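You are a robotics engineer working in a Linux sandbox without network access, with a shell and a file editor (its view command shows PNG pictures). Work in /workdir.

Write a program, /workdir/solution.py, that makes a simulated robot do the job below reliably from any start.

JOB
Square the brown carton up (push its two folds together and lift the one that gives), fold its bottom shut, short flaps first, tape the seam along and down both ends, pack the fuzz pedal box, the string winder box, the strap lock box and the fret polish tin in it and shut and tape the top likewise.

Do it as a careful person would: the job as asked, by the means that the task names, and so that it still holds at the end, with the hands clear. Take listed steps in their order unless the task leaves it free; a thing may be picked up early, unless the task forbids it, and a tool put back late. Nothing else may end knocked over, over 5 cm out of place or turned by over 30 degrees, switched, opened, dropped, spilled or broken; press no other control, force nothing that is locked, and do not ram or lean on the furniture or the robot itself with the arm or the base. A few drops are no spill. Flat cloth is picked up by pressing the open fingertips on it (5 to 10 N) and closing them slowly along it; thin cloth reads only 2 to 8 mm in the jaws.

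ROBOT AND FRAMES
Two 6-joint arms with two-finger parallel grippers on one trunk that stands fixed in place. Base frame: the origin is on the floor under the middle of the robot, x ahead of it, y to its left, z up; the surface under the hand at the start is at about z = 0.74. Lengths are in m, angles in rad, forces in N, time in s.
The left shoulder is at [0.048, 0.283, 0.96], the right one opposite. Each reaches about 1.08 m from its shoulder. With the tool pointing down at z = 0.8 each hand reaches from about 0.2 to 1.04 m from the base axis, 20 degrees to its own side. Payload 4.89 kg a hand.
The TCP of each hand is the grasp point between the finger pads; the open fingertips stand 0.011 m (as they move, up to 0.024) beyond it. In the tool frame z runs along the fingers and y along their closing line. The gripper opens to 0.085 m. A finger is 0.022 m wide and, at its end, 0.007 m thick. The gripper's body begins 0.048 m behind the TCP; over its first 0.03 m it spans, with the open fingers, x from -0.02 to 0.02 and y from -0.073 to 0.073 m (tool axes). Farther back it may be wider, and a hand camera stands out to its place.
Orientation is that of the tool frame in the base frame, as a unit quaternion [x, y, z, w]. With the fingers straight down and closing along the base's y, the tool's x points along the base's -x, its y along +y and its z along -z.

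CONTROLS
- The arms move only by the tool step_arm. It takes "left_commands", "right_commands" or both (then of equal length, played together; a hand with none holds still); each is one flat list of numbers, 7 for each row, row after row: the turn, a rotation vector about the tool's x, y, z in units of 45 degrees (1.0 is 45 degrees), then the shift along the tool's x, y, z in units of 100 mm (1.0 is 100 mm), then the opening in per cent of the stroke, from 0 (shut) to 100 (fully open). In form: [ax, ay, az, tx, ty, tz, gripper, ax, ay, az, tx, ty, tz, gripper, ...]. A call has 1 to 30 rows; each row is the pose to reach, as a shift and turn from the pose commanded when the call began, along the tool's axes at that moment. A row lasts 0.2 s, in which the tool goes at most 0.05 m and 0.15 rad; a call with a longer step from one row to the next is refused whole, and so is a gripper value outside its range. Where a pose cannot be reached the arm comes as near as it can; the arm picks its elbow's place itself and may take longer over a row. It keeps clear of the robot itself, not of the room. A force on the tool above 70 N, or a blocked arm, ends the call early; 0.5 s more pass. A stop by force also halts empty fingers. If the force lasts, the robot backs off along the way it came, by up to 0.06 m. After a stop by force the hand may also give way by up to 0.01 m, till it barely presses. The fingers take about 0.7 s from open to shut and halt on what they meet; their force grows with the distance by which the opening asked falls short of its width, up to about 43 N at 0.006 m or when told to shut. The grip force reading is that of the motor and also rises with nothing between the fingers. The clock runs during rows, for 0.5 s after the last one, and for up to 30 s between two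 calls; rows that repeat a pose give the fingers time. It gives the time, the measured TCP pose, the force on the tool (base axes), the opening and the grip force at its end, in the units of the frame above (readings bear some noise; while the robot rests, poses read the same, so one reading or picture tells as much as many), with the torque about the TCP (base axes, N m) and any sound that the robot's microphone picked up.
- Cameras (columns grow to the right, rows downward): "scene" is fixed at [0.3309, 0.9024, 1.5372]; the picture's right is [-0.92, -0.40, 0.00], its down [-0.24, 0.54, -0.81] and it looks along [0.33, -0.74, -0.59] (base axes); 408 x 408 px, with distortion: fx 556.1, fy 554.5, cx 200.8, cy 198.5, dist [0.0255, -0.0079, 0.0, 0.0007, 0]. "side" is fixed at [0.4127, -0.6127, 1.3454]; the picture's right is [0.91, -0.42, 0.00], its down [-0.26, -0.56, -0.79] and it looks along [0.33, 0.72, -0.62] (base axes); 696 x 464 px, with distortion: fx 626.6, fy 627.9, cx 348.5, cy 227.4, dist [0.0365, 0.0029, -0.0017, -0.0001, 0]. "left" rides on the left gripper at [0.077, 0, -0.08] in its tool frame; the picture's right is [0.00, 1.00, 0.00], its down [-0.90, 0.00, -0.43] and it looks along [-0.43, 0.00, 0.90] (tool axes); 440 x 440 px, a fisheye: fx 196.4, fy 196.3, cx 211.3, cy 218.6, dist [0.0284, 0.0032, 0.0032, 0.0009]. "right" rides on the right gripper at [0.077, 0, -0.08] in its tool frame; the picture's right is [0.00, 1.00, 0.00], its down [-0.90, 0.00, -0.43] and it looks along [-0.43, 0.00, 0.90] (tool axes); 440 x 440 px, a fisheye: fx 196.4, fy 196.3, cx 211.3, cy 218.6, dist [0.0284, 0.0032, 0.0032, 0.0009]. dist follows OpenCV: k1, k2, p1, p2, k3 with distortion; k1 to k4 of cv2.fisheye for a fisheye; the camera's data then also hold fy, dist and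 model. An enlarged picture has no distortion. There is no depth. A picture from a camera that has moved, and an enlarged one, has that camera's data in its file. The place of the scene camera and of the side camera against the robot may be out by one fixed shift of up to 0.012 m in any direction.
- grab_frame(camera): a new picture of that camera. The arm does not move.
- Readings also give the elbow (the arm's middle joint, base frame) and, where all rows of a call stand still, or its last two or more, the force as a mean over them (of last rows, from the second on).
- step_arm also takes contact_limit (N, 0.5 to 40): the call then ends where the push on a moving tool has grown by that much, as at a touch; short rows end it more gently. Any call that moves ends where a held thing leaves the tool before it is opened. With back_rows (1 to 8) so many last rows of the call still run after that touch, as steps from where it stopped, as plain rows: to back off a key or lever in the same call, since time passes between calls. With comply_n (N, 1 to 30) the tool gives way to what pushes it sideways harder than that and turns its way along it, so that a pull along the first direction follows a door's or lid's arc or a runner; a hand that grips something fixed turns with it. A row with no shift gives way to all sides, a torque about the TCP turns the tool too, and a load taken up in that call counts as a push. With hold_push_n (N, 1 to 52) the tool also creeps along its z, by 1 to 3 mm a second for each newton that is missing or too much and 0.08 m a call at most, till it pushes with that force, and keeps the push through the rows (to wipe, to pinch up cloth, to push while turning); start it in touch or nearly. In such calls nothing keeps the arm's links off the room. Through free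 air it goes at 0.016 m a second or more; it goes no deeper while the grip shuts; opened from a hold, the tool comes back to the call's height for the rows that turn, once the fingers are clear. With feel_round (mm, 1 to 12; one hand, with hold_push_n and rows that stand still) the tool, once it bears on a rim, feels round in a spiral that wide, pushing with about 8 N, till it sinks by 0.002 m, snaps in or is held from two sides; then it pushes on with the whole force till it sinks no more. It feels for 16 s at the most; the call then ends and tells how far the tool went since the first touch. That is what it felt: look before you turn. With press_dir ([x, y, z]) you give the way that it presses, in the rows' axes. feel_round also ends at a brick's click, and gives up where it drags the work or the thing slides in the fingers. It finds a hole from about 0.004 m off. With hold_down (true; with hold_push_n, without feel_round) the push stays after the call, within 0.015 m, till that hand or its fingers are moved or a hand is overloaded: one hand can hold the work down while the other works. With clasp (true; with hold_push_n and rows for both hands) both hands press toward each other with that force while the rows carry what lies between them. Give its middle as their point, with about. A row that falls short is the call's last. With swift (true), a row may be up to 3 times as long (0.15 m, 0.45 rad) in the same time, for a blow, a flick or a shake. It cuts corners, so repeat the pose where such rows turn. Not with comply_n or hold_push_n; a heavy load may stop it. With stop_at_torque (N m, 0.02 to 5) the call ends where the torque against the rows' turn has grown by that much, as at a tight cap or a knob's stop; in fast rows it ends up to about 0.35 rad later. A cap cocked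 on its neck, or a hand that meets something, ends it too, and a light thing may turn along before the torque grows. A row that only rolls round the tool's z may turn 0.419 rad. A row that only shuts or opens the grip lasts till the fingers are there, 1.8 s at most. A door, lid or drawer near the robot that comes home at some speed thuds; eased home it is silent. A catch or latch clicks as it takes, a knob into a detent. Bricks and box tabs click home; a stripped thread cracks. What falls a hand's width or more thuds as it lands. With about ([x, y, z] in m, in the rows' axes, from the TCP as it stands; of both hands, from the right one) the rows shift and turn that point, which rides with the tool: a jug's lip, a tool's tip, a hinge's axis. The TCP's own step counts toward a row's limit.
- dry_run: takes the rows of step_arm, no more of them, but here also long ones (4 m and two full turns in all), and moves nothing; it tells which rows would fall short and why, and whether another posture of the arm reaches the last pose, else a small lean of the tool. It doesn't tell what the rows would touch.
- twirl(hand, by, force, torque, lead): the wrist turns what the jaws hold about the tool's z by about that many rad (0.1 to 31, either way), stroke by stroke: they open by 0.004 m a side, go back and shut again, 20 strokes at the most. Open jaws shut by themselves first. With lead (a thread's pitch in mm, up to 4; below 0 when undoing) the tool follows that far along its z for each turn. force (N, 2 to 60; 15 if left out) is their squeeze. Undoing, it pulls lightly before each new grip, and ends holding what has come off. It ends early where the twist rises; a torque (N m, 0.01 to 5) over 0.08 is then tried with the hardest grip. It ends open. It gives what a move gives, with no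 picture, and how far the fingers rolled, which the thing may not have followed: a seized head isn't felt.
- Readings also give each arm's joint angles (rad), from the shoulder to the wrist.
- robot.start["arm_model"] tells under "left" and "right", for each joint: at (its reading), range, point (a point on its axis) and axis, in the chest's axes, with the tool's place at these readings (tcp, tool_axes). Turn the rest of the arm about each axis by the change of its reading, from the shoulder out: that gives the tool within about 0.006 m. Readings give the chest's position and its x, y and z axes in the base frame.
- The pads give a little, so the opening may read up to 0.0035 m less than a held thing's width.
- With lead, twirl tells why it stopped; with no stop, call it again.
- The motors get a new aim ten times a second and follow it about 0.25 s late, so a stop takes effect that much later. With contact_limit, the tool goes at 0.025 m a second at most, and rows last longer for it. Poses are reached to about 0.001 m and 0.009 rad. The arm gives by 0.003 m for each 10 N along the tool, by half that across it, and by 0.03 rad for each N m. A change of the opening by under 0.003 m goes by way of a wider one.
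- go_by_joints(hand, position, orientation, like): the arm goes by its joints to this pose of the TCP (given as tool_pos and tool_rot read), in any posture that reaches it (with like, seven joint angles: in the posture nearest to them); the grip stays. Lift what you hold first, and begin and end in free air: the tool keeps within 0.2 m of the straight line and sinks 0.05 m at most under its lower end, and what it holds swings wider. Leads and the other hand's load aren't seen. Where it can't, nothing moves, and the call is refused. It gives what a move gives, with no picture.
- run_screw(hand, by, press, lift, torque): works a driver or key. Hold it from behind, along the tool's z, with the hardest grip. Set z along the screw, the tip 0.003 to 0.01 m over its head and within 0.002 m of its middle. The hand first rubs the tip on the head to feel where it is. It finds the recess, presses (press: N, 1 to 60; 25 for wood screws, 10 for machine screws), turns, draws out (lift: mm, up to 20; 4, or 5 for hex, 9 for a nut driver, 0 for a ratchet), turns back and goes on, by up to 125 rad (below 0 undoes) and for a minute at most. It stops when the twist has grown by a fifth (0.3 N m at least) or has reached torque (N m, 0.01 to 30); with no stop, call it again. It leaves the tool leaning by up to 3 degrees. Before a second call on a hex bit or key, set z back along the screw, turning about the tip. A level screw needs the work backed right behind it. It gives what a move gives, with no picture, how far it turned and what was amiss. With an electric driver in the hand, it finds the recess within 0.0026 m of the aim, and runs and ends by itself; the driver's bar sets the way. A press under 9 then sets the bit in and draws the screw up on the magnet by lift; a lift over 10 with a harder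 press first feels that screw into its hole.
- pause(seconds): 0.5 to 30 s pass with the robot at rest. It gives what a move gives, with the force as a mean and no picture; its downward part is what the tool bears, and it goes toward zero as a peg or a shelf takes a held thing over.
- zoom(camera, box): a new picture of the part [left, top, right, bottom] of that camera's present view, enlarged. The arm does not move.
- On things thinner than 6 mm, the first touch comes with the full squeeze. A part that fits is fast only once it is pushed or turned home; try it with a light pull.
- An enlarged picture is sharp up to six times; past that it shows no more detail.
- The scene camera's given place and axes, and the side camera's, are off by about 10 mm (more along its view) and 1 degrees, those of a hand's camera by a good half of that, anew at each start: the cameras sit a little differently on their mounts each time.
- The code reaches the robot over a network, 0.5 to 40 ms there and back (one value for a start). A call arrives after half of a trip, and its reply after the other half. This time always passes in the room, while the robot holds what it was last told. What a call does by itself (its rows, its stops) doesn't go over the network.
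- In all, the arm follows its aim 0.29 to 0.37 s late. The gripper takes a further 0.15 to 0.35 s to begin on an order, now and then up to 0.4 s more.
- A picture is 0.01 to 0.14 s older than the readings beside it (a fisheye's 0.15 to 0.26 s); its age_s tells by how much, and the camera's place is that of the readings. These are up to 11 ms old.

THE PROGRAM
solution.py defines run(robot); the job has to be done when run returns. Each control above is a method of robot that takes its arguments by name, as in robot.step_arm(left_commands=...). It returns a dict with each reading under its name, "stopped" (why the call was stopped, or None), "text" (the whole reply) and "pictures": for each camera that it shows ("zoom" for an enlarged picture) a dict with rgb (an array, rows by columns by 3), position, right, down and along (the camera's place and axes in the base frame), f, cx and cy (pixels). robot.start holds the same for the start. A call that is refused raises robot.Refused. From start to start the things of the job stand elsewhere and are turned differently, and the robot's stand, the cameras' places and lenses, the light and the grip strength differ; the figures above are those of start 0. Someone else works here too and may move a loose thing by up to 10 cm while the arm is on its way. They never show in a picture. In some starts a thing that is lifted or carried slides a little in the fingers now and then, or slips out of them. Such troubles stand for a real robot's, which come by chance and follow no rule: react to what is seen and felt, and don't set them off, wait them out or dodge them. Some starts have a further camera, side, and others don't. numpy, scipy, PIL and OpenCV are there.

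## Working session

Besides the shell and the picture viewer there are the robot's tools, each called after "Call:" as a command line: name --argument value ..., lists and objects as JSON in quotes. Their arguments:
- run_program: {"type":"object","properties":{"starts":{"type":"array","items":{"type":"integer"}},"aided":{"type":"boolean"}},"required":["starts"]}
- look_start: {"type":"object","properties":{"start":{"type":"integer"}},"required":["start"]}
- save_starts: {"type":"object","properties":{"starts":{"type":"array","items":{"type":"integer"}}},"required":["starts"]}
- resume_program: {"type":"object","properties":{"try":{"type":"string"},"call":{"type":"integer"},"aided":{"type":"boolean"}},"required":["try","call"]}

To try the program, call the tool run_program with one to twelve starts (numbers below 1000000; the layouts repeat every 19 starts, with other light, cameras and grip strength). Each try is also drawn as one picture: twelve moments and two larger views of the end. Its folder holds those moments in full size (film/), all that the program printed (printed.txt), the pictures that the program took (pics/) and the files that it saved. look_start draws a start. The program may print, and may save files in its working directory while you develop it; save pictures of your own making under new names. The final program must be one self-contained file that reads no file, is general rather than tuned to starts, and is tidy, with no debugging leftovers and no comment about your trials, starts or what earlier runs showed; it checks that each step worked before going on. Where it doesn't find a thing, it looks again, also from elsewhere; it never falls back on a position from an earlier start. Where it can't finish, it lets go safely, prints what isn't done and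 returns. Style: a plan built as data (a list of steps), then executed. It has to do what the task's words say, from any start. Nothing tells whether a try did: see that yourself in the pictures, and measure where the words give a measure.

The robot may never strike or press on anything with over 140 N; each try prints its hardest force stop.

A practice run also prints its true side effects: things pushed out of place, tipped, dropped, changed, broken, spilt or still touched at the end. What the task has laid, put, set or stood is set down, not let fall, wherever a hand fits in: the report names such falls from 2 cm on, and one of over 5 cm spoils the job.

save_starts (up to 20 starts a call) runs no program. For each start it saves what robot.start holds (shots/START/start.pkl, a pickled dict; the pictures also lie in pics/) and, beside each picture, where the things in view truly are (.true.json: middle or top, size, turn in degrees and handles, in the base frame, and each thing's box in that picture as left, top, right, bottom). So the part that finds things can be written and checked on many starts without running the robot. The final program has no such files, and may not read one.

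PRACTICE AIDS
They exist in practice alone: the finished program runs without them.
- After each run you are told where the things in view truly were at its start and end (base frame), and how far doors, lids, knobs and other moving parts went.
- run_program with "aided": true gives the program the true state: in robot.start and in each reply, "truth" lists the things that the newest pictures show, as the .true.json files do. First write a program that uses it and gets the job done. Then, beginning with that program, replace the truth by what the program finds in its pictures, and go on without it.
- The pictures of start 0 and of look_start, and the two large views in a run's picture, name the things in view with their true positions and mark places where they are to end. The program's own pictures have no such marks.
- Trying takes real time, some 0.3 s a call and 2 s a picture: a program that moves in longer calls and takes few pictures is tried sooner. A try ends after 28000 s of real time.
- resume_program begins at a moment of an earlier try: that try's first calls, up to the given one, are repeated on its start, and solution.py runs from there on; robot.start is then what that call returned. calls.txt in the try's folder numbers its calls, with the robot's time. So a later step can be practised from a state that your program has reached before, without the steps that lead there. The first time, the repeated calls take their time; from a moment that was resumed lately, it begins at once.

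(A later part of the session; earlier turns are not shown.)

View /workdir/v/a.png

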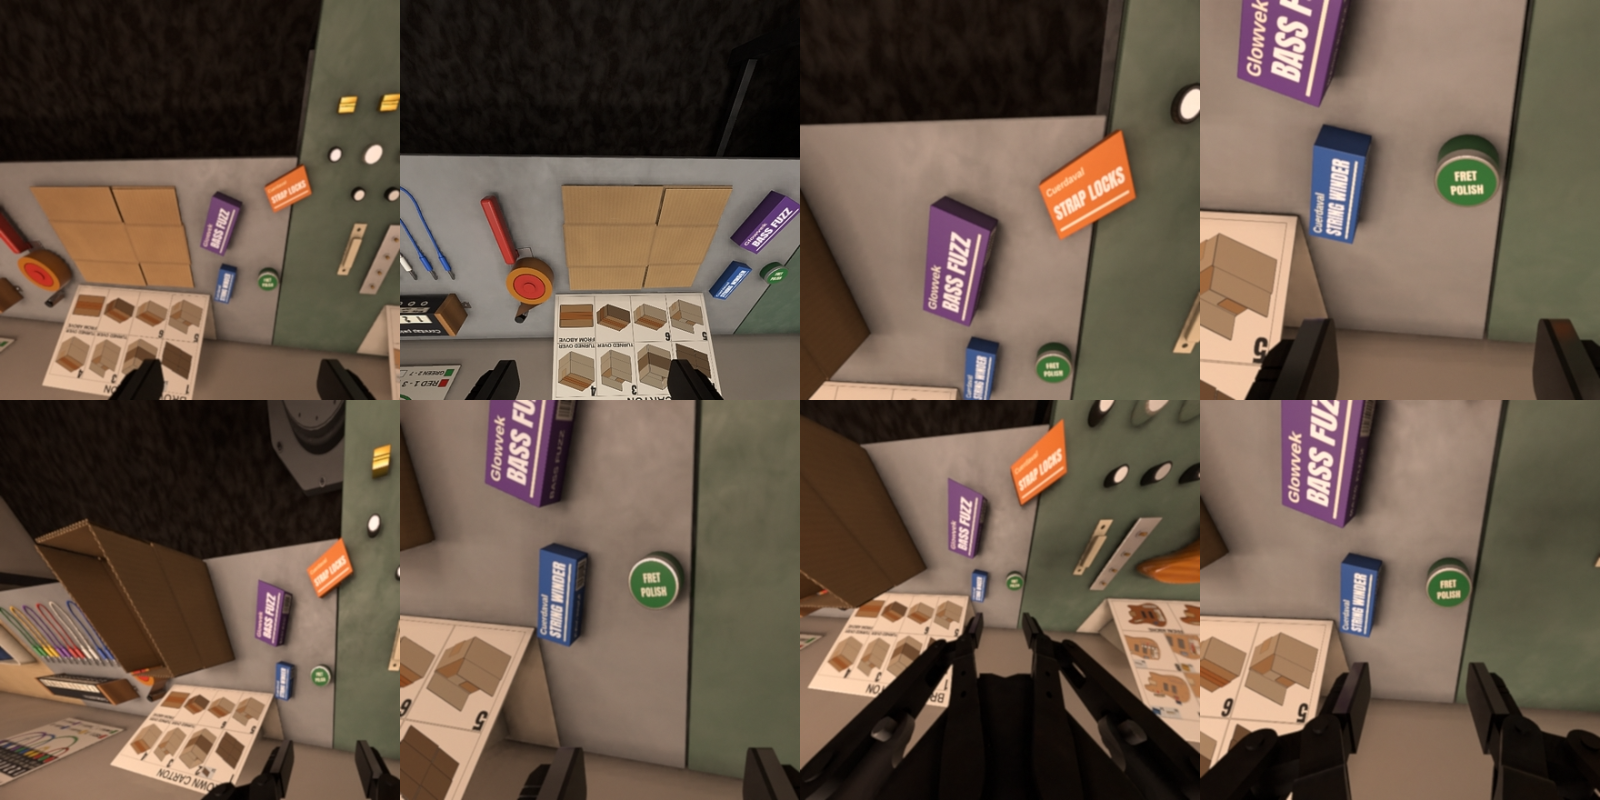

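```bash
cd /workdir && wc -l src/* && cat src/c_eyes.py
```

```text
  302 src/a_base.py
  201 src/b_model.py
  355 src/c_eyes.py
  727 src/d_job.py
 1585 total
# ---------------------------------------------------------------- seeing

def camera_pose(picture):
    right = unit(picture["right"])
    return shift(picture["position"]) @ axes(right, unit(np.cross(picture["along"], right)))


def ramp(value, none, full):
    return np.clip((value - none) / (full - none), 0, 1)


def sample(image, points):
    """The image's values at pixel positions (rows x columns x 2)."""
    if not points.size:
        return np.zeros(points.shape[:2] + image.shape[2:])
    return cv2.remap(image, points.astype(np.float32), None, cv2.INTER_LINEAR, borderMode=cv2.BORDER_REPLICATE)


def restored(rgb, white):
    """The colours without their cast. Where red is burnt out, it is put as high as it is in brown and orange things."""
    r, g, b = np.moveaxis(rgb / white, 2, 0)
    redder = np.interp(np.log((g + 4) / (b + 4)), [0.1, 0.16, 0.4, 1.1], [1, 1.28, 1.28, 1.9]).astype(np.float32)
    return np.dstack([np.maximum(r, ramp(rgb[..., 0], 232, 246) * redder * g), g, b])


class View:
    """A picture without distortion, and the camera that took it."""

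    def __init__(self, hand, picture, tool, error, white):
        self.hand, self.tool, self.given = hand, tool, camera_pose(picture)
        self.f, self.centre = picture["f"], np.array([picture["cx"], picture["cy"]])
        self.rgb = restored(cv2.GaussianBlur(picture["rgb"].astype(np.float32), (0, 0), 0.8), np.float32(white))
        self.allow_for(error)

    def allow_for(self, error):
        """Take in by how much the camera sits off its given place on the tool."""
        self.camera = self.tool @ error @ inv(self.tool) @ self.given
        self.inward = inv(self.camera)

    def project(self, points):
        p = at(self.inward, points)
        return self.centre + self.f * p[..., :2] / np.maximum(p[..., 2:], 0.02)

    def rays(self, pixels):
        flat = (np.asarray(pixels, float) - self.centre) / self.f
        return np.concatenate([flat, np.ones_like(flat[..., :1])], -1) @ self.camera[:3, :3].T

    def on_level(self, pixel, z):
        ray = self.rays(pixel)
        return self.camera[:3, 3] + ray * (z - self.camera[2, 3]) / ray[2]

    def cover(self, solids, scale=1.0):
        """Which pixels the solids cover."""
        mask = np.zeros(np.round(np.multiply(self.rgb.shape[:2], scale)).astype(int), np.uint8)
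        for corners in solids:
            pixels = ((self.project(corners) + 0.5) * scale - 0.5) * 16
            cv2.fillConvexPoly(mask, cv2.convexHull(pixels.astype(np.int32)), 1, shift=4)
        return mask

    def colours(self, points):
        """The logarithms of red, green and blue at points in space."""
        return np.log(sample(self.rgb, self.project(np.reshape(points, (1, -1, 3))))[0] + 4).T

    def shows(self, solids):
        """The share of the solids' corners that lie in the picture."""
        pixels = self.project(np.vstack(solids))
        return ((pixels > 0) & (pixels < self.rgb.shape[1::-1])).all(1).mean()

    def brown(self):
        """For each pixel, from 0 to 1, how much it looks like card or tape."""
        r, g, b = np.moveaxis(np.log(cv2.GaussianBlur(self.rgb, (0, 0), 1) + 4), 2, 0)
        return np.minimum(ramp(r - b, 0.34, 0.48), ramp(g - b, 0.12, 0.22)) * ramp(r - g, 0.04, 0.12)

    def red(self):
        return self.tinted(2, 12, 0.25, 3)

    def tinted(self, hue, within, saturation, print_px, lit=1):
        """For each pixel, how much it has that colour; print up to that size, or enclosed by it, is painted over."""
        h, s, v = np.moveaxis(cv2.cvtColor(self.rgb, cv2.COLOR_RGB2HSV), 2, 0)
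        like = np.minimum(ramp(np.abs(wrap(h - hue)), within + 5, within - 5), ramp(s, 0.7 * saturation, saturation))
        brush = cv2.getStructuringElement(cv2.MORPH_ELLIPSE, (int(print_px) | 1,) * 2)
        like = cv2.morphologyEx((like * lit * ramp(v, 20, 35)).astype(np.float32), cv2.MORPH_CLOSE, brush)
        rims, _ = cv2.findContours((like > 0.5).astype(np.uint8), cv2.RETR_EXTERNAL, cv2.CHAIN_APPROX_SIMPLE)
        return np.maximum(like, cv2.erode(cv2.drawContours(np.zeros_like(like), rims, -1, 1, cv2.FILLED), None))


class Fit:
    """Lays a thing's outline over the patches of its colour in some views.

    `solids` gives the corners of the thing's convex parts for a vector of numbers, which are sought.
    """

    def __init__(self, solids, views, maps):
        self.solids, self.views, self.maps = solids, views, maps
        self.small = [cv2.resize(m, None, fx=0.25, fy=0.25, interpolation=cv2.INTER_AREA) - 0.5 for m in maps]

    def overlap(self, numbers):
        solids = self.solids(numbers)
        return sum(float((v.cover(solids, 0.25) * m).sum()) for v, m in zip(self.views, self.small))

    def filled(self, numbers):
        """The share of the thing that shows its colour, in the view where that is least."""
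        covers = [view.cover(self.solids(numbers)) for view in self.views]
        return min((likeness * cover).sum() / max(1, cover.sum()) for likeness, cover in zip(self.maps, covers))

    def rough(self, numbers, steps):
        """Climb, in ever shorter steps, to where the thing covers most of its colour."""
        numbers = np.array(numbers, float)
        best = self.overlap(numbers), numbers
        moves = [sign * row for row in np.diag(steps) if row.any() for sign in (1, -1)]
        for scale in (1, 0.5, 0.25, 0.12):
            for _ in range(20):
                top = max(((self.overlap(n), n) for n in (best[1] + scale * m for m in moves)), key=lambda t: t[0])
                if top[0] <= best[0]:
                    break
                best = top
        return best

    def outline(self, view, solids):
        """Points along the outline: the two corners each lies between, how far between, and its normal."""
        pixels, marks, first = view.project(np.vstack(solids)), [], 0
        for corners in solids:
            hull = first + cv2.convexHull(pixels[first:first + len(corners)].astype(np.float32), returnPoints=False)[:, 0]
            for i, j in zip(hull, np.roll(hull, -1)):
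                n = int(min(np.linalg.norm(pixels[j] - pixels[i]) / 5 + 0.7, 100))
                marks += [(i, j, (k + 0.5) / n) for k in range(n)]
            first += len(corners)
        i, j, s = np.reshape(marks, (-1, 3)).T
        i, j, s = i.astype(int), j.astype(int), s[:, None]
        along = pixels[j] - pixels[i]
        normal = along[:, ::-1] * [1, -1] / np.linalg.norm(along, axis=1, keepdims=True)
        point = pixels[i] + s * along
        beyond = sample(view.cover(solids), point[:, None] + normal[:, None] * np.array([[2.], [5], [8]]))
        keep = ~beyond.any(1) & ((point > 4) & (point < np.subtract(view.rgb.shape[1::-1], 5))).all(1)
        return i[keep], j[keep], s[keep], normal[keep], point[keep]

    def edges(self, view, likeness, point, normal, reach):
        """How far out along each normal the colour ends (px), or nan where it does not."""
        offsets = np.arange(-reach - 5.0, reach + 6)
        line = point[:, None] + normal[:, None] * offsets[:, None]
        drop = cv2.filter2D(sample(likeness, line), -1, np.array([[1, 1, 1, 1, 0, -1, -1, -1, -1]]) / 4)
        slope = np.linalg.norm(np.gradient(sample(view.rgb, line), axis=1), axis=2)
        rows = np.arange(len(point))
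        k = 5 + (drop - 0.1 * np.abs(offsets) / reach)[:, 5:-5].argmax(1)
        clear = drop[rows, k] > 0.35
        k = k - 3 + (slope[rows[:, None], k[:, None] + np.arange(-3, 4)] * [.5, .8, 1, 1, 1, .8, .5]).argmax(1)
        near = slope[rows[:, None], k[:, None] + np.arange(-2, 3)] ** 2 + 1e-6
        return np.where(clear, offsets[k] + near @ np.arange(-2, 3) / near.sum(1), np.nan)

    def fine(self, numbers, leeway):
        """Draw the outline onto the edges. Gives the numbers and the share of the outline that met one."""
        start, leeway = np.array(numbers, float), np.array(leeway, float)
        change = np.zeros(len(start))
        for reach in (12, 7, 4, 3):
            solids, found, total = self.solids(start + change * leeway), [], 0
            for view, likeness in zip(self.views, self.maps):
                i, j, s, normal, point = self.outline(view, solids)
                if len(point):
                    out = self.edges(view, likeness, point, normal, reach)
                    ok, total = np.isfinite(out), total + len(out)
                    found.append((view, i[ok], j[ok], s[ok], normal[ok], ((point * normal).sum(1) + out)[ok]))
            if sum(len(f[1]) for f in found) < 15:
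                return start, 0.0

            def misses(change):
                corners, rows = np.vstack(self.solids(start + change * leeway)), []
                for view, i, j, s, normal, goal in found:
                    pixels = view.project(corners)
                    rows.append(((pixels[i] * (1 - s) + pixels[j] * s) * normal).sum(1) - goal)
                return np.concatenate(rows + [change])

            best = least_squares(misses, change, loss="cauchy", f_scale=reach / 3, max_nfev=8)
            change = best.x
        return start + change * leeway, (np.abs(best.fun[:-len(start)]) < 2).sum() / total


def spot(shapes, views, colour, yaws, near, within):
    """Which of a thing's shapes fits best into one of the views, and its pose on the bench near a place; or None.

    A shape is a function from a pose to solids, and the height of its largest patch. The first is the usual one.
    """
    found = []
    for view in views:
        likeness = colour(view)
        _, _, stats, centres = cv2.connectedComponentsWithStats((likeness > 0.5).astype(np.uint8))
        patches = sorted(zip(stats[1:, 4], map(tuple, centres[1:])), reverse=True)[:12]
        for (k, (solids, height)), (area, centre) in product(enumerate(shapes), patches):
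            fit = Fit(lambda numbers: solids(on_bench(*numbers)), [view], [likeness])
            x, y, _ = view.on_level(centre, BENCH + height)
            whole = view.cover(fit.solids([x, y, 0])).sum()
            if np.hypot(x - near[0], y - near[1]) > within or not 0.15 * whole < area < 2 * whole:
                continue
            _, numbers = max((fit.rough([x, y, yaw], [0.016, 0.016, 16]) for yaw in yaws), key=lambda t: t[0])
            numbers, share = fit.fine(numbers, [0.01, 0.01, 10])
            found.append((share * fit.filled(numbers) * view.shows(fit.solids(numbers)), k, numbers))
    worth, k, numbers = max(found, key=lambda t: t[0] - 0.15 * t[1], default=(0, 0, None))
    if DEBUG: note('spot', '%.2f' % worth, k, fm([max([t[0] for t in found if t[1] == j] + [0]) for j in range(len(shapes))], 2))
    return (k, on_bench(*numbers)) if worth > 0.45 else None


def likeness_of_light(carton, view, brown, lit):
    """How well the picture agrees with this carton, whose faces are the brighter the more they face up."""
    pixels = np.stack(np.meshgrid(*(np.arange(2, n, 5) for n in view.rgb.shape[1::-1])), -1).reshape(-1, 2)
    rays, depth, upward = view.rays(pixels), np.full(len(pixels), np.inf), np.zeros(len(pixels))
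    for panel, half in carton.panels():
        eye, way = at(inv(panel), view.camera[:3, 3]), rays @ panel[:3, :3]
        far = -eye[0] / way[:, 0]
        hit = (far > 0) & (far < depth) & (np.abs(eye + way * far[:, None])[:, 1:] < half[1:]).all(1)
        depth[hit], upward[hit] = far[hit], panel[2, 0] * np.sign(eye[0])
    seen = np.isfinite(depth)
    column, row = pixels[seen].T
    unlike = np.abs(ramp(view.rgb[row, column, 1] / lit, 0.35, 0.75) - ramp(upward[seen], 0.15, 0.85))
    return (brown[row, column] * (1 - 0.35 * unlike) - 0.5).sum()


class Eyes:
    """Finds the things of the job with the two hand cameras."""

    def __init__(self, arms):
        self.arms = arms
        start = arms.reply["pictures"]
        self.lens = {h: (start[h]["f"], np.array([start[h]["cx"], start[h]["cy"]])) for h in HANDS}
        self.mount = {h: inv(arms.pose(h)) @ camera_pose(start[h]) for h in HANDS}
        self.error = dict.fromkeys(HANDS, np.eye(4))
        self.white = dict.fromkeys(HANDS, np.ones(3))
        self.lit = {}               # how bright card that faces up is to each camera

    def facing(self, target, eye, camera=180):
        """The TCP pose with the camera at `eye`, at that azimuth from the fingers, and the target in clear view."""
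        away = np.subtract(eye, target)
        slant = np.degrees(np.arctan2(np.hypot(*away[:2]), away[2]))
        attitude = upright(0, 0.7 * slant, azimuth(away)) @ turn(Z, -camera)
        return place(eye, attitude, self.mount["left"][:3, 3])

    def picture(self, hand, points, margin):
        """An enlarged picture of some points and of what lies within `margin` of them."""
        f, centre = self.lens[hand]
        tool = self.arms.pose(hand)
        p = at(inv(tool @ self.mount[hand]), np.vstack(points))
        off = np.hypot(p[:, 0], p[:, 1])[:, None]
        pixels = centre + f * np.arctan2(off, p[:, 2:]) * p[:, :2] / off
        half = np.clip(np.ptp(pixels, axis=0).max() / 2 + f * np.arctan(margin / np.linalg.norm(p.mean(0))), 40, 150)
        middle = np.clip((pixels.min(0) + pixels.max(0)) / 2, half, 440 - half)
        reply = self.arms.robot.zoom(camera=hand, box=[int(v) for v in (*(middle - half), *(middle + half))])
        return View(hand, reply["pictures"]["zoom"], tool, self.error[hand], self.white[hand])

    def balance(self, view, region):
        """Scale this camera's colours so that the bench, which fills most of a region, comes out a light grey."""
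        r, g, b = view.colours(region)
        grey = (np.abs(r - g) < 0.13) & (np.abs(b - g) < 0.16) & (g > np.median(g) - 0.5) & (g < np.log(235))
        if grey.any():
            cast = np.exp([np.median((r - g)[grey]), 0, np.median((b - g)[grey])] + np.median(g[grey])) / 170
            self.white[view.hand] = self.white[view.hand] * cast
            view.rgb /= np.float32(cast)

    def bench_edge(self, view, y):
        """Where the grey of the bench begins, ahead of the robot and about that y; or None."""
        xs, lines, firsts = np.arange(0.35, 0.95, 0.002), y + np.arange(-0.15, 0.15, 0.01), []
        r, g, b = view.colours([(x, line, BENCH) for line in lines for x in xs]).reshape(3, len(lines), -1)
        for grey in (np.abs(r - g) < 0.1) & (np.abs(b - g) < 0.1) & (g > np.percentile(g, 80) - 0.8):
            firsts += list(xs[np.flatnonzero(np.convolve(grey, np.ones(8), "valid") == 8)[:1]])
        return np.percentile(firsts, 25) if len(firsts) > 10 else None

    def flat_carton(self, views, near, within):
        """The carton as it lies flat, or None."""
        def lying(middle):
            return Carton("side", *at(middle, [0, WIDTH / 2, 0])[:2], wrap(yaw_of(middle)), 88)

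        found = spot([(lambda T: lying(T).solids(), 0.005)], views, View.brown, (-25, 0, 25), near, within)
        return found and lying(found[1])

    def gun(self, views, near, within):
        """How the tape gun lies, or None."""
        ways = (shift(-HUB[0], -HUB[1], GUN_HALF), shift(0, 0, GUN_HALF) @ turn(X, 180))
        shapes = [(lambda T, way=way: gun_solids(T @ way), z) for way, z in zip(ways, (GUN_HALF + HUB[2], GUN_HALF))]
        found = spot(shapes, views, View.red, range(0, 360, 30), near, within)
        return found and found[1] @ ways[found[0]]

    def handle_end(self):
        """How far down (degrees) the held gun's handle begins in the right camera, which sits just behind its end."""
        picture = self.arms.robot.grab_frame(camera="right")["pictures"]["right"]
        r, g, b = np.moveaxis(cv2.blur(picture["rgb"] / self.white["right"], (5, 5)), 2, 0)
        _, patches = cv2.connectedComponents((r > 1.5 * np.maximum(g, b) + 7).astype(np.uint8))
        handle = patches == 1 + np.bincount(patches.ravel(), minlength=2)[1:].argmax()
        return np.degrees((handle.sum(1) > 30).argmax() / picture["f"])

    def item(self, item, views, near, within, hidden=(), packed=False):
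        """A thing to pack, with its pose and its size as it lies; or None. What the `hidden` solids cover is left out.

        In the carton only its top is lit well enough to tell its colour. The tin's label pales where it glares.
        """
        def colour(view):
            hue, leeway, saturation, least = item.colour
            bright = view.rgb.max(2) / self.lit[view.hand]
            pale = np.interp(bright, [0.9, 1.2, 1.6], [1, 0.6, 0.25]) if item.round else 1
            print_px = 0.016 * view.f / np.linalg.norm(view.camera[:3, 3] - [*near[:2], BENCH])
            lit = ramp(bright, 0.8 * least, least) if packed else 1
            return view.tinted(hue, leeway, saturation * pale, print_px, lit) * (1 - view.cover(hidden))

        ways = ways_to_lie(item)
        shapes = [(lambda T, way=way: item_solids(way, raised(T, 2 * CARD * packed), packed), way.size[2]) for way in ways]
        found = spot(shapes, views, colour, (0,) if item.round else (0, 60, 120), near, within)
        return found and ways[found[0]]._replace(pose=found[1])

    def calibrate(self, flat, views):
        """Find the flat carton together with how each camera sits on its hand; None if they do not agree."""
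        def solids(numbers):
            for hand, off in zip(HANDS, numbers[3:].reshape(2, 6)):
                slip = shift(off[:3])
                slip[:3, :3] = cv2.Rodrigues(off[3:])[0]
                self.error[hand] = self.mount[hand] @ slip @ inv(self.mount[hand])
            for view in views:
                view.allow_for(self.error[view.hand])
            return Carton("side", *numbers[:3], 88).solids()

        fit = Fit(solids, views, [view.brown() for view in views])
        _, numbers = fit.rough([*flat[1:4]] + [0] * 12, [0.016, 0.016, 6] + [0.006, 0.006, 0.008, 0, 0, 0] * 2)
        numbers, share = fit.fine(numbers, [0.02, 0.02, 5] + ([0.005] * 3 + [0.008] * 3) * 2)
        card = solids(numbers)
        if DEBUG: note('calibrate', '%.2f' % share, fm(numbers[3:] * 1000))
        if share < 0.8:
            return None
        for hand in HANDS:
            self.lit[hand] = np.median(np.concatenate([v.rgb[v.cover(card) > 0, 1] for v in views if v.hand == hand]))
        return Carton("side", *numbers[:3], 88)

    def carton(self, guess, views):
        """How well the carton is seen near the guess, from 0 to 1, and the carton as it is there."""
        lying = guess.stance == "side"
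        fit = Fit(lambda numbers: Carton(guess.stance, *numbers).solids(), views, [view.brown() for view in views])
        free = np.array([not lying and fold < 80 for fold in guess[5:]])
        _, numbers = fit.rough(guess[1:], [0.02, 0.02, 8, 12 * lying, 0, 0, *(free[2:] * (np.array(guess[7:]) > 20) * 30)])
        numbers, share = fit.fine(numbers, [0.02, 0.02, 8, 5, *2 * free])
        return share * fit.filled(numbers), Carton(guess.stance, *numbers)

    def fold(self, carton, name, views):
        """Roughly how far a flap is folded in, as told by its outline and the light on it."""
        browns = [view.brown() for view in views]
        return max(range(0, 81, 10), key=lambda fold: sum(
            likeness_of_light(carton._replace(**{name: fold}), view, brown, self.lit[view.hand])
            for view, brown in zip(views, browns)))

    def taped(self, carton, view):
        """For points along the seam and then down the near wall, whether it is redder there than to either side."""
        line = [(x, 0) for x in np.linspace(-0.095, 0.095, 20)]
        line += [(-LENGTH / 2 - CARD, -z) for z in np.linspace(0.01, 0.035, 6)]
        red = {}
        for y in (-0.05, -0.007, 0.007, 0.05):
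            r, g, _ = view.colours(at(carton.top(), [(x, y + dy, z) for x, z in line for dy in (-0.002, 0, 0.002)]))
            red[y] = (r - g).reshape(-1, 3).mean(1)
        covered = np.minimum(red[-0.007] - red[-0.05], red[0.007] - red[0.05]) > 0.04
        if DEBUG: note('taped', ''.join('.#'[int(k)] for k in covered))
        return covered
```

```bash
cd /workdir && cat dv/data.py && grep -n "ITEMS" -A12 src/b_model.py | head -60 && ls runs/069_start579 | head -80
```

```text
"""offline access to the saved looks"""
import sys,glob,pickle,os,json,time
os.chdir('/workdir')
for f in ('a_base','b_model','c_eyes'): exec(compile(open(f'src/{f}.py').read(),f,'exec'))
from scipy.optimize import least_squares as _lsq
_h=open('dv/harness.py').read(); exec(_h[_h.index('def true_carton'):_h.index('def note')]); exec(_h[_h.index('def fm'):_h.index('def _line')])
DEBUG=True; NOTES=[]
def note(*a): NOTES.append(' '.join(map(str,a)))
exec(_h[_h.index('def dT'):_h.index('def seen_carton')])
np.set_printoptions(precision=3,suppress=True,linewidth=200)
LAY=json.load(open('layouts.json'))
def looks(pat,kinds=None):
    for f in sorted(glob.glob(f'runs/{pat}/look_*.pkl')):
        d=pickle.load(open(f,'rb')); d['file']=f; d['run']=f.split('/')[1]; d['id']=d['run'].replace('_start','s')+'/'+f[-7:-4]
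        if kinds and d['kind'] not in kinds: continue
        if d['kind'] in('carton','calibrate','peek'): d['guess']=Carton(*d['guess'])
        yield d
def sheet(ims,cols,h=330,out='v/a.png',labels=None):
    ims=[cv2.resize(i,(int(i.shape[1]*h/i.shape[0]),h),interpolation=cv2.INTER_AREA) for i in ims]
    w=max(i.shape[1] for i in ims); M=np.zeros((-(-len(ims)//cols)*h,cols*w,3),np.uint8)
    for k,i in enumerate(ims):
        if i.ndim==2: i=np.dstack([i]*3)
        i=np.ascontiguousarray(i)
        if labels: cv2.putText(i,labels[k],(3,12),0,.4,(255,255,0),1)
        M[k//cols*h:k//cols*h+h,k%cols*w:k%cols*w+i.shape[1]]=i
    cv2.imwrite(out,M[...,::-1])
class OffEyes(Eyes):
    def __init__(s,d):
        s.mount=d['mount']; s.error=dict(d.get('error') or dict.fromkeys(HANDS,np.eye(4))); s.white=dict(d.get('white') or dict.fromkeys(HANDS,np.ones(3))); s.lit=dict(d.get('lit',{}))
    def views(s,d):
        return [View(v['hand'],dict(rgb=v['rgb'],position=v['given'][:3,3],right=v['given'][:3,0],along=v['given'][:3,2],f=v['f'],cx=v['centre'][0],cy=v['centre'][1]),v['tool'],s.error[v['hand']],s.white[v['hand']]) for v in d['views']]
def draw(v,solids,like=None,col=(0,255,0)):
    im=np.clip(v.rgb,0,255).astype(np.uint8)
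    if like is not None: im=np.dstack([im[...,0],im[...,1],(like*255).astype(np.uint8)])
    im=np.ascontiguousarray(im); cs,_=cv2.findContours(v.cover(solids),cv2.RETR_LIST,cv2.CHAIN_APPROX_NONE); cv2.drawContours(im,cs,-1,col,1); return im
def dc(c,t): return f'dx{(c.x-t.x)*1000:+5.1f} dy{(c.y-t.y)*1000:+5.1f} yaw{c.yaw-t.yaw:+5.1f} sk{c.skew-t.skew:+5.1f} f{fm(np.subtract(c[5:],t[5:]))}'
def white_of(v):
    l=np.log(v.rgb+4); u=l[...,0]-l[...,1]; w=l[...,2]-l[...,1]
    P=np.array([[[x,y,.74] for y in np.arange(-.6,.1,.004)] for x in np.arange(.6,.9,.004)]); px=v.project(P)
    u,w,g=[sample(a,px) for a in (u,w,v.rgb[...,1])]; ok=(np.abs(u)<.13)&(np.abs(w)<.16)&(g>80)
    return np.exp([np.median(u[ok]),0,np.median(w[ok])])
78:ITEMS = (
79-    Item("fuzz pedal box", (0.105, 0.055, 0.042), False, (275, 25, 0.2, 0.55), 0.040, 10),
80-    Item("string winder box", (0.100, 0.040, 0.030), False, (215, 20, 0.35, 0.55), 0.042, -17),
81-    Item("strap lock box", (0.070, 0.046, 0.026), False, (22, 13, 0.65, 0.8), -0.054, -19),
82-    Item("fret polish tin", (0.051, 0.051, 0.030), True, (135, 35, 0.25, 0.55), -0.045, 14),
83-)
84-
85-
86-def ways_to_lie(item):
87-    """An item as it lies flat and, if it is a box, on its side."""
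88-    length, width, height = item.size
89-    return [item] + [item._replace(size=(length, height, width))] * (not item.round)
90-
calls.txt
film
film.png
log.txt
look_003.pkl
look_022.pkl
look_031.pkl
look_034.pkl
look_037.pkl
look_045.pkl
look_057.pkl
look_060.pkl
look_063.pkl
look_076.pkl
look_085.pkl
look_094.pkl
look_103.pkl
look_118.pkl
look_120.pkl
look_162.pkl
look_164.pkl
look_177.pkl
look_190.pkl
look_192.pkl
look_196.pkl
look_199.pkl
look_202.pkl
pics
printed.txt
solution.py
state_01.pkl
state_02.pkl
state_03.pkl
state_04.pkl
state_05.pkl
state_06.pkl
state_07.pkl
state_08.pkl
state_09.pkl
state_10.pkl
state_11.pkl
state_12.pkl
state_13.pkl
state_14.pkl
state_15.pkl
```

```bash
cd /workdir && sed -n 1,330p src/d_job.py
```

```text
# ---------------------------------------------------------------- the job

# From where a camera looks at the carton or at a thing on the bench: first, and if it must look again.
LOOKOUTS = ((-0.12, 0.19, 0.25), (-0.20, 0.14, 0.33), (-0.08, 0.25, 0.37))
OVERLOOKS = ((-0.10, 0.03, 0.26), (-0.20, 0.05, 0.32), (-0.08, 0.15, 0.38))
BRACED, OVERBEND = 100, 134     # degrees from flat; from the second, the walls spring back to square


class Job:
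    """The steps, each with a check that tells whether it worked."""

    def __init__(self, robot):
        self.arms = Arms(robot)
        self.eyes = Eyes(self.arms)
        self.attempt = 0
        self.edge = None            # x of the bench's near edge
        self.lane = None            # y of the free strip between the gun and the things to pack
        self.carton = None          # as last seen, or as it should be by now
        self.earlier = None         # as it stood before a move that has not been checked yet
        self.goal = None            # (x, y, yaw) to which it is being slid
        self.views = []             # in which it was last seen
        self.calibrated = False
        self.gun = None             # where it was last seen
        self.gun_home = None        # where it lay when it was first taken
        self.grasp = GUN_GRASP      # the right hand's pose on the gun
        self.handle = None          # where that hand's camera saw the handle's end as it took hold
        self.seam = None            # the top of the carton, as felt with the roller
        self.unrolled = False       # whether tape was heard to unroll on the far wall, which no camera sees
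        self.items = {}             # by name, the things to pack as they were last seen on the bench
        self.packed = {}            # and as they lie in the carton, or should by now
        self.carried = None         # the pose in which the left hand can set down what it carries

    # ---- getting about

    def route(self, hand, goal):
        """Poses that lead to the goal over the top of the carton."""
        level = BENCH + max(0.13, self.carton.height() + 0.06)
        ends = (self.arms.aim[hand], goal)
        return [drawn_in(hand, raised(T, max(0, level - T[2, 3]))) for T in ends] + [goal]

    def go(self, left=None, right=None, grips=None):
        goals = {h: self.route(h, T) for h, T in zip(HANDS, (left, right)) if T is not None}
        self.arms.travel(**goals, grips=grips)

    def lookout(self, hand, offset=LOOKOUTS[0]):
        """Where a hand has the carton in its camera's view."""
        target = np.array([*self.carton.frame()[:2, 3], BENCH + self.carton.height() - 0.05])
        return drawn_in(hand, self.eyes.facing(target, target + np.multiply(offset, [1, SIDE[hand], 1])))

    def aside(self, hand):
        """Where a hand waits while the other works on the carton."""
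        return shift(-0.03, 0.15 * SIDE[hand], 0) @ self.lookout(hand)

    def bring_over(self, hand, point, offset):
        """Bring a camera over a point, and the other hand out of its way."""
        eye = point + np.multiply(offset, [1, SIDE[hand], 1])
        eye[2] = max(eye[2], BENCH + self.carton.height() + 0.13 * (abs(eye[1] - self.carton.y) < 0.22))
        self.go(**{h: drawn_in(h, self.eyes.facing(point, eye)) if h == hand else self.aside(h) for h in HANDS})

    def look_at(self, hand, point, offset, margin):
        self.bring_over(hand, point, offset)
        return self.eyes.picture(hand, [point], margin)

    def inspect(self, hands=HANDS):
        """Find the carton again, from elsewhere if need be."""
        guesses = [c for c in (self.carton, self.earlier) if c]
        for k, offset in enumerate(LOOKOUTS):
            self.go(**{h: self.lookout(h, offset) for h in hands})
            self.views = [self.eyes.picture(h, self.carton.solids(), 0.025 + 0.08 * k) for h in hands]
            share, seen = max(self.eyes.carton(guess, self.views) for guess in guesses)
            if DEBUG: seen_carton(self, share, seen)
            near = min(np.hypot(seen.x - guess.x, seen.y - guess.y) for guess in guesses) < 0.2
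            if share > 0.5 and near and min(view.shows(seen.solids()) for view in self.views) > 0.85:
                self.carton, self.earlier = seen, None
                return seen
        raise Lost("the carton is not to be seen as it should be")

    def let_go(self):
        """Set down what the hands hold and draw them back into the free."""
        arms = self.arms
        if self.holds_gun():
            arms.nudge("right", 0, 0, 0.08, speed=0.05)
            self.put_gun_back()
        elif "right" in arms.holding:
            arms.fingers("right", 30)
        if "left" in arms.holding:
            arms.nudge("left", 0, 0, max(0, BENCH + 0.2 - arms.aim["left"][2, 3]))
            self.go(left=raised(self.carried, 0.02))
            arms.touch("left", raised(self.carried, -0.005), 2)
            arms.fingers("left", min(100, (arms.gap("left") + 0.014) / STROKE))
        arms.move(**{h: drawn_in(h, backed(arms.aim[h], 0.04)) for h in HANDS}, speed=0.05)
        if self.carton:
            self.go(**{h: self.lookout(h) for h in HANDS})

    # ---- finding the things

    def survey(self):
        arms, eyes, views = self.arms, self.eyes, []
        eye_x, eye_z, spread = ((0.55, 1.2, 0), (0.62, 1.16, 0.08), (0.45, 1.25, -0.05))[self.attempt]
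        middles = {"left": np.array([0.78, 0.05 + spread, BENCH]), "right": np.array([0.78, -0.3 - spread, BENCH])}
        arms.travel(**{h: drawn_in(h, eyes.facing(p, [eye_x, 1.4 * p[1] + 0.1, eye_z])) for h, p in middles.items()})
        for hand, middle in middles.items():
            views.append(eyes.picture(hand, [middle], 0.36))
            eyes.balance(views[-1], [(x, y, BENCH) for x in np.arange(0.6, 0.9, 0.005) for y in np.arange(-0.5, 0.1, 0.005)])
        self.carton = eyes.flat_carton(views, (0.75, -0.2), 0.4) or self.carton
        gun = eyes.gun(views, (0.85, -0.45), 0.4)
        if gun is not None:
            self.gun, self.lane = gun, gun[1, 3] + 0.333
            self.edge = eyes.bench_edge(views[1], gun[1, 3] + 0.05) or self.edge
        if DEBUG: seen_bench(self)

    def has_seen_bench(self):
        return bool(self.carton and self.edge)

    def calibrate(self):
        """Learn how the hand cameras sit from several views of the flat carton."""
        middle, views = self.carton.frame()[:3, 3], []
        self.go(**{h: self.lookout(h, LOOKOUTS[2]) for h in HANDS})
        for hand in HANDS:
            s = SIDE[hand]
            for offset, camera in (([-0.22, 0.05 * s, 0.24], 180), ([-0.03, 0.20 * s, 0.23], 75 * s),
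                                   ([-0.12, -0.04 * s, 0.27], -100 * s)):
                self.go(**{hand: drawn_in(hand, self.eyes.facing(middle, middle + offset, camera))})
                views.append(self.eyes.picture(hand, self.carton.solids(), 0.1 if self.attempt else 0.025))
            self.go(**{hand: self.lookout(hand, LOOKOUTS[2])})
        flat = self.eyes.calibrate(self.carton, views)
        self.calibrated, self.carton = flat is not None, flat or self.carton
        if DEBUG: seen_carton(self, 1, self.carton, 'calibrate')

    def is_calibrated(self):
        return self.calibrated

    # ---- squaring up

    def draw_clear(self):
        """Slide the flat carton to where both hands have room at its folds."""
        self.goal = (self.edge + 0.07, self.lane, 0)
        arms, flat, goal = self.arms, self.carton.base(), on_bench(*self.goal)
        tips = {}
        for hand, y in zip(HANDS, (0.05, -0.16)):
            toward = azimuth(shoulder(hand) - at(flat, [0, y, 0]))
            tips[hand] = easiest(hand, [[F @ place([0, y, 0.012], upright(180, lean, toward), [0, 0, tip(0)])
                                         for F in (flat, goal)] for lean in (0, 10, 20, 30)])
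        self.go(**{h: raised(tips[h][0], 0.015) for h in HANDS}, grips=dict.fromkeys(HANDS, 0))
        for hand in HANDS:
            if not arms.touch(hand, raised(tips[hand][0], -0.014)):
                raise Trouble("the fingers did not meet the flat carton")
            arms.nudge(hand, 0, 0, -0.003, speed=0.02)
        arms.must(**{h: [blend(flat, goal, s) @ inv(flat) @ arms.aim[h] for s in (0.33, 0.67, 1)] for h in HANDS},
                  speed=0.05, rest=2)
        self.earlier, self.carton = self.carton, Carton("side", *self.goal, self.carton.skew)

    def is_in_place(self):
        c, (x, y, yaw) = self.inspect(), self.goal
        return np.hypot(c.x - x, c.y - y) < 0.02 and abs(c.yaw - yaw) < 7

    def go_to_folds(self, left, right):
        """Lower the hands beside the two folds. On a second go, first brush aside what may lie at the left one."""
        if self.attempt:
            sweep = [raised(fold_stop(self.carton.base(), 0, inside), z) for inside, z in ((.024, .06), (.024, .018), (-.035, .018))]
            self.go(left=sweep[0], grips={"left": 45})
            self.arms.ease(left=sweep[1:] + sweep[:1])
        self.go(raised(left, 0.05), raised(right, 0.05), grips={"left": 40, "right": 30})
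        self.arms.ease(left, right, rest=2)

    def part_layers(self):
        """Push the two folds together and lift the right one, which is the one that gives."""
        arms, flat, harder = self.arms, self.carton.base(), 0.0015 * self.attempt
        self.go_to_folds(fold_stop(flat, 8, -0.008), fold_lift(flat, 2, -0.01))
        arc = [(opened, push + harder) for opened, push in ((2, .005), (9.5, .005), (9.5, .008), (18, .006), (30, .003))]
        arms.must(left=[fold_stop(flat, 8, push) for _, push in arc], right=[fold_lift(flat, *a) for a in arc],
                  speed=0.015, rest=2)
        arc = ((38, 0.003), (45, 0.002), (35, -0.002), (25, -0.004), (15, -0.008), (15, -0.015))
        arms.must(left=[fold_stop(flat, 8, push) for push in (0.002, 0.002, 0, 0, 0, -0.008)],
                  right=[fold_lift(flat, *a) for a in arc], speed=0.035)
        self.carton = self.carton._replace(skew=75)

    def is_parted(self):
        return self.inspect().skew < 83

    def raise_walls(self):
        """Push the right fold on till the walls stand, and bend them well past square, as they spring back.

        The left hand braces the carton till the walls lean so far over that a push from above cannot slide it away.
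        """
        arms, flat, rest = self.arms, self.carton.base(), 90 - self.carton.skew
        self.go_to_folds(fold_brace(flat, rest, -0.01), fold_push(flat, rest, -0.012))
        room = np.clip(self.lane - 0.02 - self.carton.y, -0.08, 0)
        slid = {a: flat @ shift(0, room * ramp(a, np.clip(rest, 50, 80), 95), 0) for a in np.linspace(rest, BRACED, 13)}
        arms.must(left=[fold_brace(F, a, np.interp(a, [25, 70], [0.003, -0.002])) for a, F in slid.items()],
                  right=[fold_push(F, a, np.interp(a, [80, 100], [0.004, 0.006])) for a, F in slid.items()], speed=0.04, rest=2)
        flat, clear = slid[BRACED], shift(0, 0.02, 0.002) @ arms.aim["left"]
        self.carton = self.carton._replace(x=flat[0, 3], y=flat[1, 3], skew=0)
        arms.travel(left=[clear, backed(clear, 0.08), shift(0, 0.08, 0) @ self.aside("left")])
        arms.must(right=[fold_push(flat, a, 0.008) for a in np.linspace(BRACED, OVERBEND, 9)[1:]], speed=0.04, rest=30)
        if DEBUG: note([t['now'] for t in arms.reply.get('truth', []) if 'wall' in t['name']])
        arms.must(right=[fold_push(flat, a, np.interp(a, [80, 130], [-0.01, 0])) for a in range(130, 70, -8)], speed=0.06)

    def is_square(self):
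        return abs(self.inspect().skew) < 4 + 2 * self.attempt

    # ---- turning the carton

    def tip_over(self, stance):
        """Clasp the carton's sides and tip its near end up by a quarter turn."""
        arms, c = self.arms, self.carton
        start, after = c.frame(), (self.edge + 0.11, self.lane)
        half = (LENGTH if c.stance == "side" else WIDTH) / 2 + CARD
        grip = shift(start[:3, 3]) @ turn(Z, c.yaw) @ shift(-0.02 * (c.stance == "end"), 0, 0.02 * (c.stance == "side"))
        corners, carried = at(inv(start), np.vstack(c.solids())), {}
        for s in np.linspace(0, 1, 9):
            T = turn(Z, -c.yaw * s) @ turn(grip[:3, 1], 90 * s) @ shift(-start[:3, 3]) @ start
            x, y = start[:2, 3] * (1 - s) + np.array(after) * s
            carried[s] = shift(x, y, BENCH + 0.012 - at(T, corners)[:, 2].min()) @ T @ inv(start) @ grip

        def hands(frames, squeeze):
            """The hands start steep, which keeps the forearms high, and lean out as they need more reach."""
            return {h: [F @ clasp(h, half, 30 + {"left": 22, "right": 14}[h] * s, squeeze) for s, F in frames] for h in HANDS}

        wide = hands([(0, grip)], -0.018)
        self.go(**{h: shift(0, 0.02 * SIDE[h], 0.05) @ wide[h][0] for h in HANDS}, grips=dict.fromkeys(HANDS, 60))
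        arms.ease(**wide)
        arms.must(**hands([(0, grip)], 0.005), speed=0.03, rest=3)
        if min(SIDE[h] * arms.force(h)[1] for h in HANDS) < 4:
            raise Trouble("the hands did not get hold of the carton")
        self.earlier, self.carton = c, Carton(stance, *after, -90 * (stance == "flaps"))
        arms.must(**hands(carried.items(), 0.005), rate=0.3, rest=2)
        down = raised(carried[1], -0.014)
        arms.must(**hands([(1, down)], 0.005), speed=0.02, rest=2)
        arms.must(**{h: hands([(1, down)], -0.012)[h] + hands([(1, raised(down, 0.04))], -0.04)[h] for h in HANDS}, speed=0.05)

    def stands_on(self, stance):
        return self.inspect().stance == stance

    def slide_to(self, x, y, yaw):
        """Pinch the upright long flap on the right and slide the carton by it."""
        arms, c = self.arms, self.carton
        self.goal, goal, options = (x, y, yaw), on_bench(x, y, yaw), []
        for camera, lean in product((-90, 90), (0, 15, 30)):
            pinch = inv(c.base()) @ c.crease("right") @ turn(Y, -c.right) @ place(
                [0, 0, FLAP - 0.012], upright(camera, lean, -90))
            options.append([blend(c.base(), goal, s) @ pinch for s in np.linspace(0, 1, 7)])
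        way = easiest("right", options)
        self.go(self.aside("left"), raised(way[0], 0.05), grips={"right": 45})
        arms.ease(right=way[0])
        arms.take("right", CARD)
        self.earlier, self.carton = c, c._replace(x=x, y=y, yaw=yaw)
        arms.must(right=[raised(T, 0.002) for T in way] + way[-1:], speed=0.06, rate=0.4, rest=2)
        arms.fingers("right", 30)
        arms.nudge("right", 0, 0, 0.05)

    def set_for_taping(self):
        """Slide the carton to where both arms can follow its seam."""
        def room(goal):
            top = Carton(self.carton.stance, *goal).top()
            return min(0.012, slack("left", straddle(top, 45)), slack("left", beside_seam(top, 50)), *(
                slack("right", top @ gun_on(*station, 0) @ GUN_GRASP)
                for station in ((0.125, 0.05, 0, 13), (-0.11, -0.03, 180, 56), (-0.14, -0.056, 180, 45))))

        goals = product((0, 0.025), (0.125, 0.135, 0.145), (-13, -18, -23))
        self.slide_to(*max(((self.edge + x, self.lane + y, yaw) for y, x, yaw in goals), key=room))

    def set_for_packing(self):
        room = min(item.pose[1, 3] - item.size[0] / 2 for item in self.items.values()) - WIDTH / 2 - 0.045
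        self.slide_to(np.clip(0.67, self.edge + 0.05, self.edge + 0.1), np.clip(room, self.lane, self.lane + 0.08), 0)

    # ---- folding

    def ride(self, hand, name, end, attitudes, hold, by_edge=True):
        """Fold a flap in along its arc, taking it by its edge or else from well outside."""
        crease, first = self.carton.crease(name), min(getattr(self.carton, name), 2) if by_edge else -20
        ways = [[riding(crease, a, attitude(a), hold, by_edge) for a in np.linspace(first, end, 17)] for attitude in attitudes]
        above, *way = easiest(hand, [[backed(way[0], 0.02)] + way for way in ways])
        self.go(**{hand: above}, grips={hand: 0})
        if by_edge:
            self.arms.touch(hand, backed(way[0], -0.006))
        self.arms.must(**{hand: way}, speed=0.04, rest=2)

    def fold_short(self, name):
        """Fold a short flap in well past level, as it springs back; its sides set the carton square as they go in.

        The fingers slide off its edge if they lean much across it, so for more reach they begin by leaning along it.
        """
        away = 180 * (name == "near")
        self.go(left=self.aside("left"))
        self.ride("right", name, 120, [lambda a, k=k, along=along: turn(Z, away) @ turn(X, along * ramp(a, 75, 35)) @ upright(180, k)
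                                       for k, along in ((5, 0), (5, 12), (9, 17), (13, 22))], 0.05)
        self.carton = self.carton._replace(**{name: 61}, skew=0)
        self.arms.nudge("right", 0, 0, 0.08)

    def is_folded(self, name):
        fold = self.eyes.fold(self.inspect(), name, self.views)
        if DEBUG: note('fold', name, fold)
        return fold > 50

    def fold_long(self):
        """Keep the short flaps down with two spread fingers, and bring the long ones over them."""
        arms = self.arms
        spread = self.carton.top() @ place([0, -0.04, -0.004], upright(-90), [0, 0, tip(100)])
        self.go(self.aside("left"), raised(spread, 0.06), grips={"right": 100})
        arms.must(right=raised(spread, -0.003), speed=0.04, rest=2)
        self.ride("left", "left", 90, [lambda a, k=k: turn(X, -k) @ upright(0, np.interp(a, [0, 55], [20, 35]))
                                       for k in (0, 10, 20, 30)], 0.04)
        arms.lean_on("left", 12)
        arms.nudge("right", 0, 0, 0.11)
        self.ride("right", "right", 90, [lambda a, k=k: turn(X, k) @ upright(0, np.interp(a, [0, 55], [20, 35]))
                                         for k in (0, 10, 20)], 0.055, by_edge=False)
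        self.carton = self.carton._replace(near=88, far=88, left=52, right=44)
        arms.must(**{h: shift(0, 0.04 * SIDE[h], 0.06) @ arms.aim[h] for h in HANDS}, speed=0.05)

    def are_long_flaps_in(self):
        c = self.inspect()
        if DEBUG: note('fold', [self.eyes.fold(c, name, self.views) for name in HANDS])
        return all(self.eyes.fold(c, name, self.views) > 30 for name in HANDS)

    # ---- taping

    def find_gun(self):
        for k, offset in enumerate(OVERLOOKS):
            middle = at(self.gun, [0.07, 0, 0])
            view = self.look_at("right", middle, np.multiply(offset, [1, 0.5, 1.08]), 0.25 if k else 0.17)
            gun = self.eyes.gun([view], middle, 0.3)
            if DEBUG: seen_gun(self, gun)
            if gun is not None:
                self.gun = gun
                return gun
        raise Lost("the tape gun is not to be seen")

    def lift_gun(self):
        arms, gun = self.arms, self.find_gun()
```

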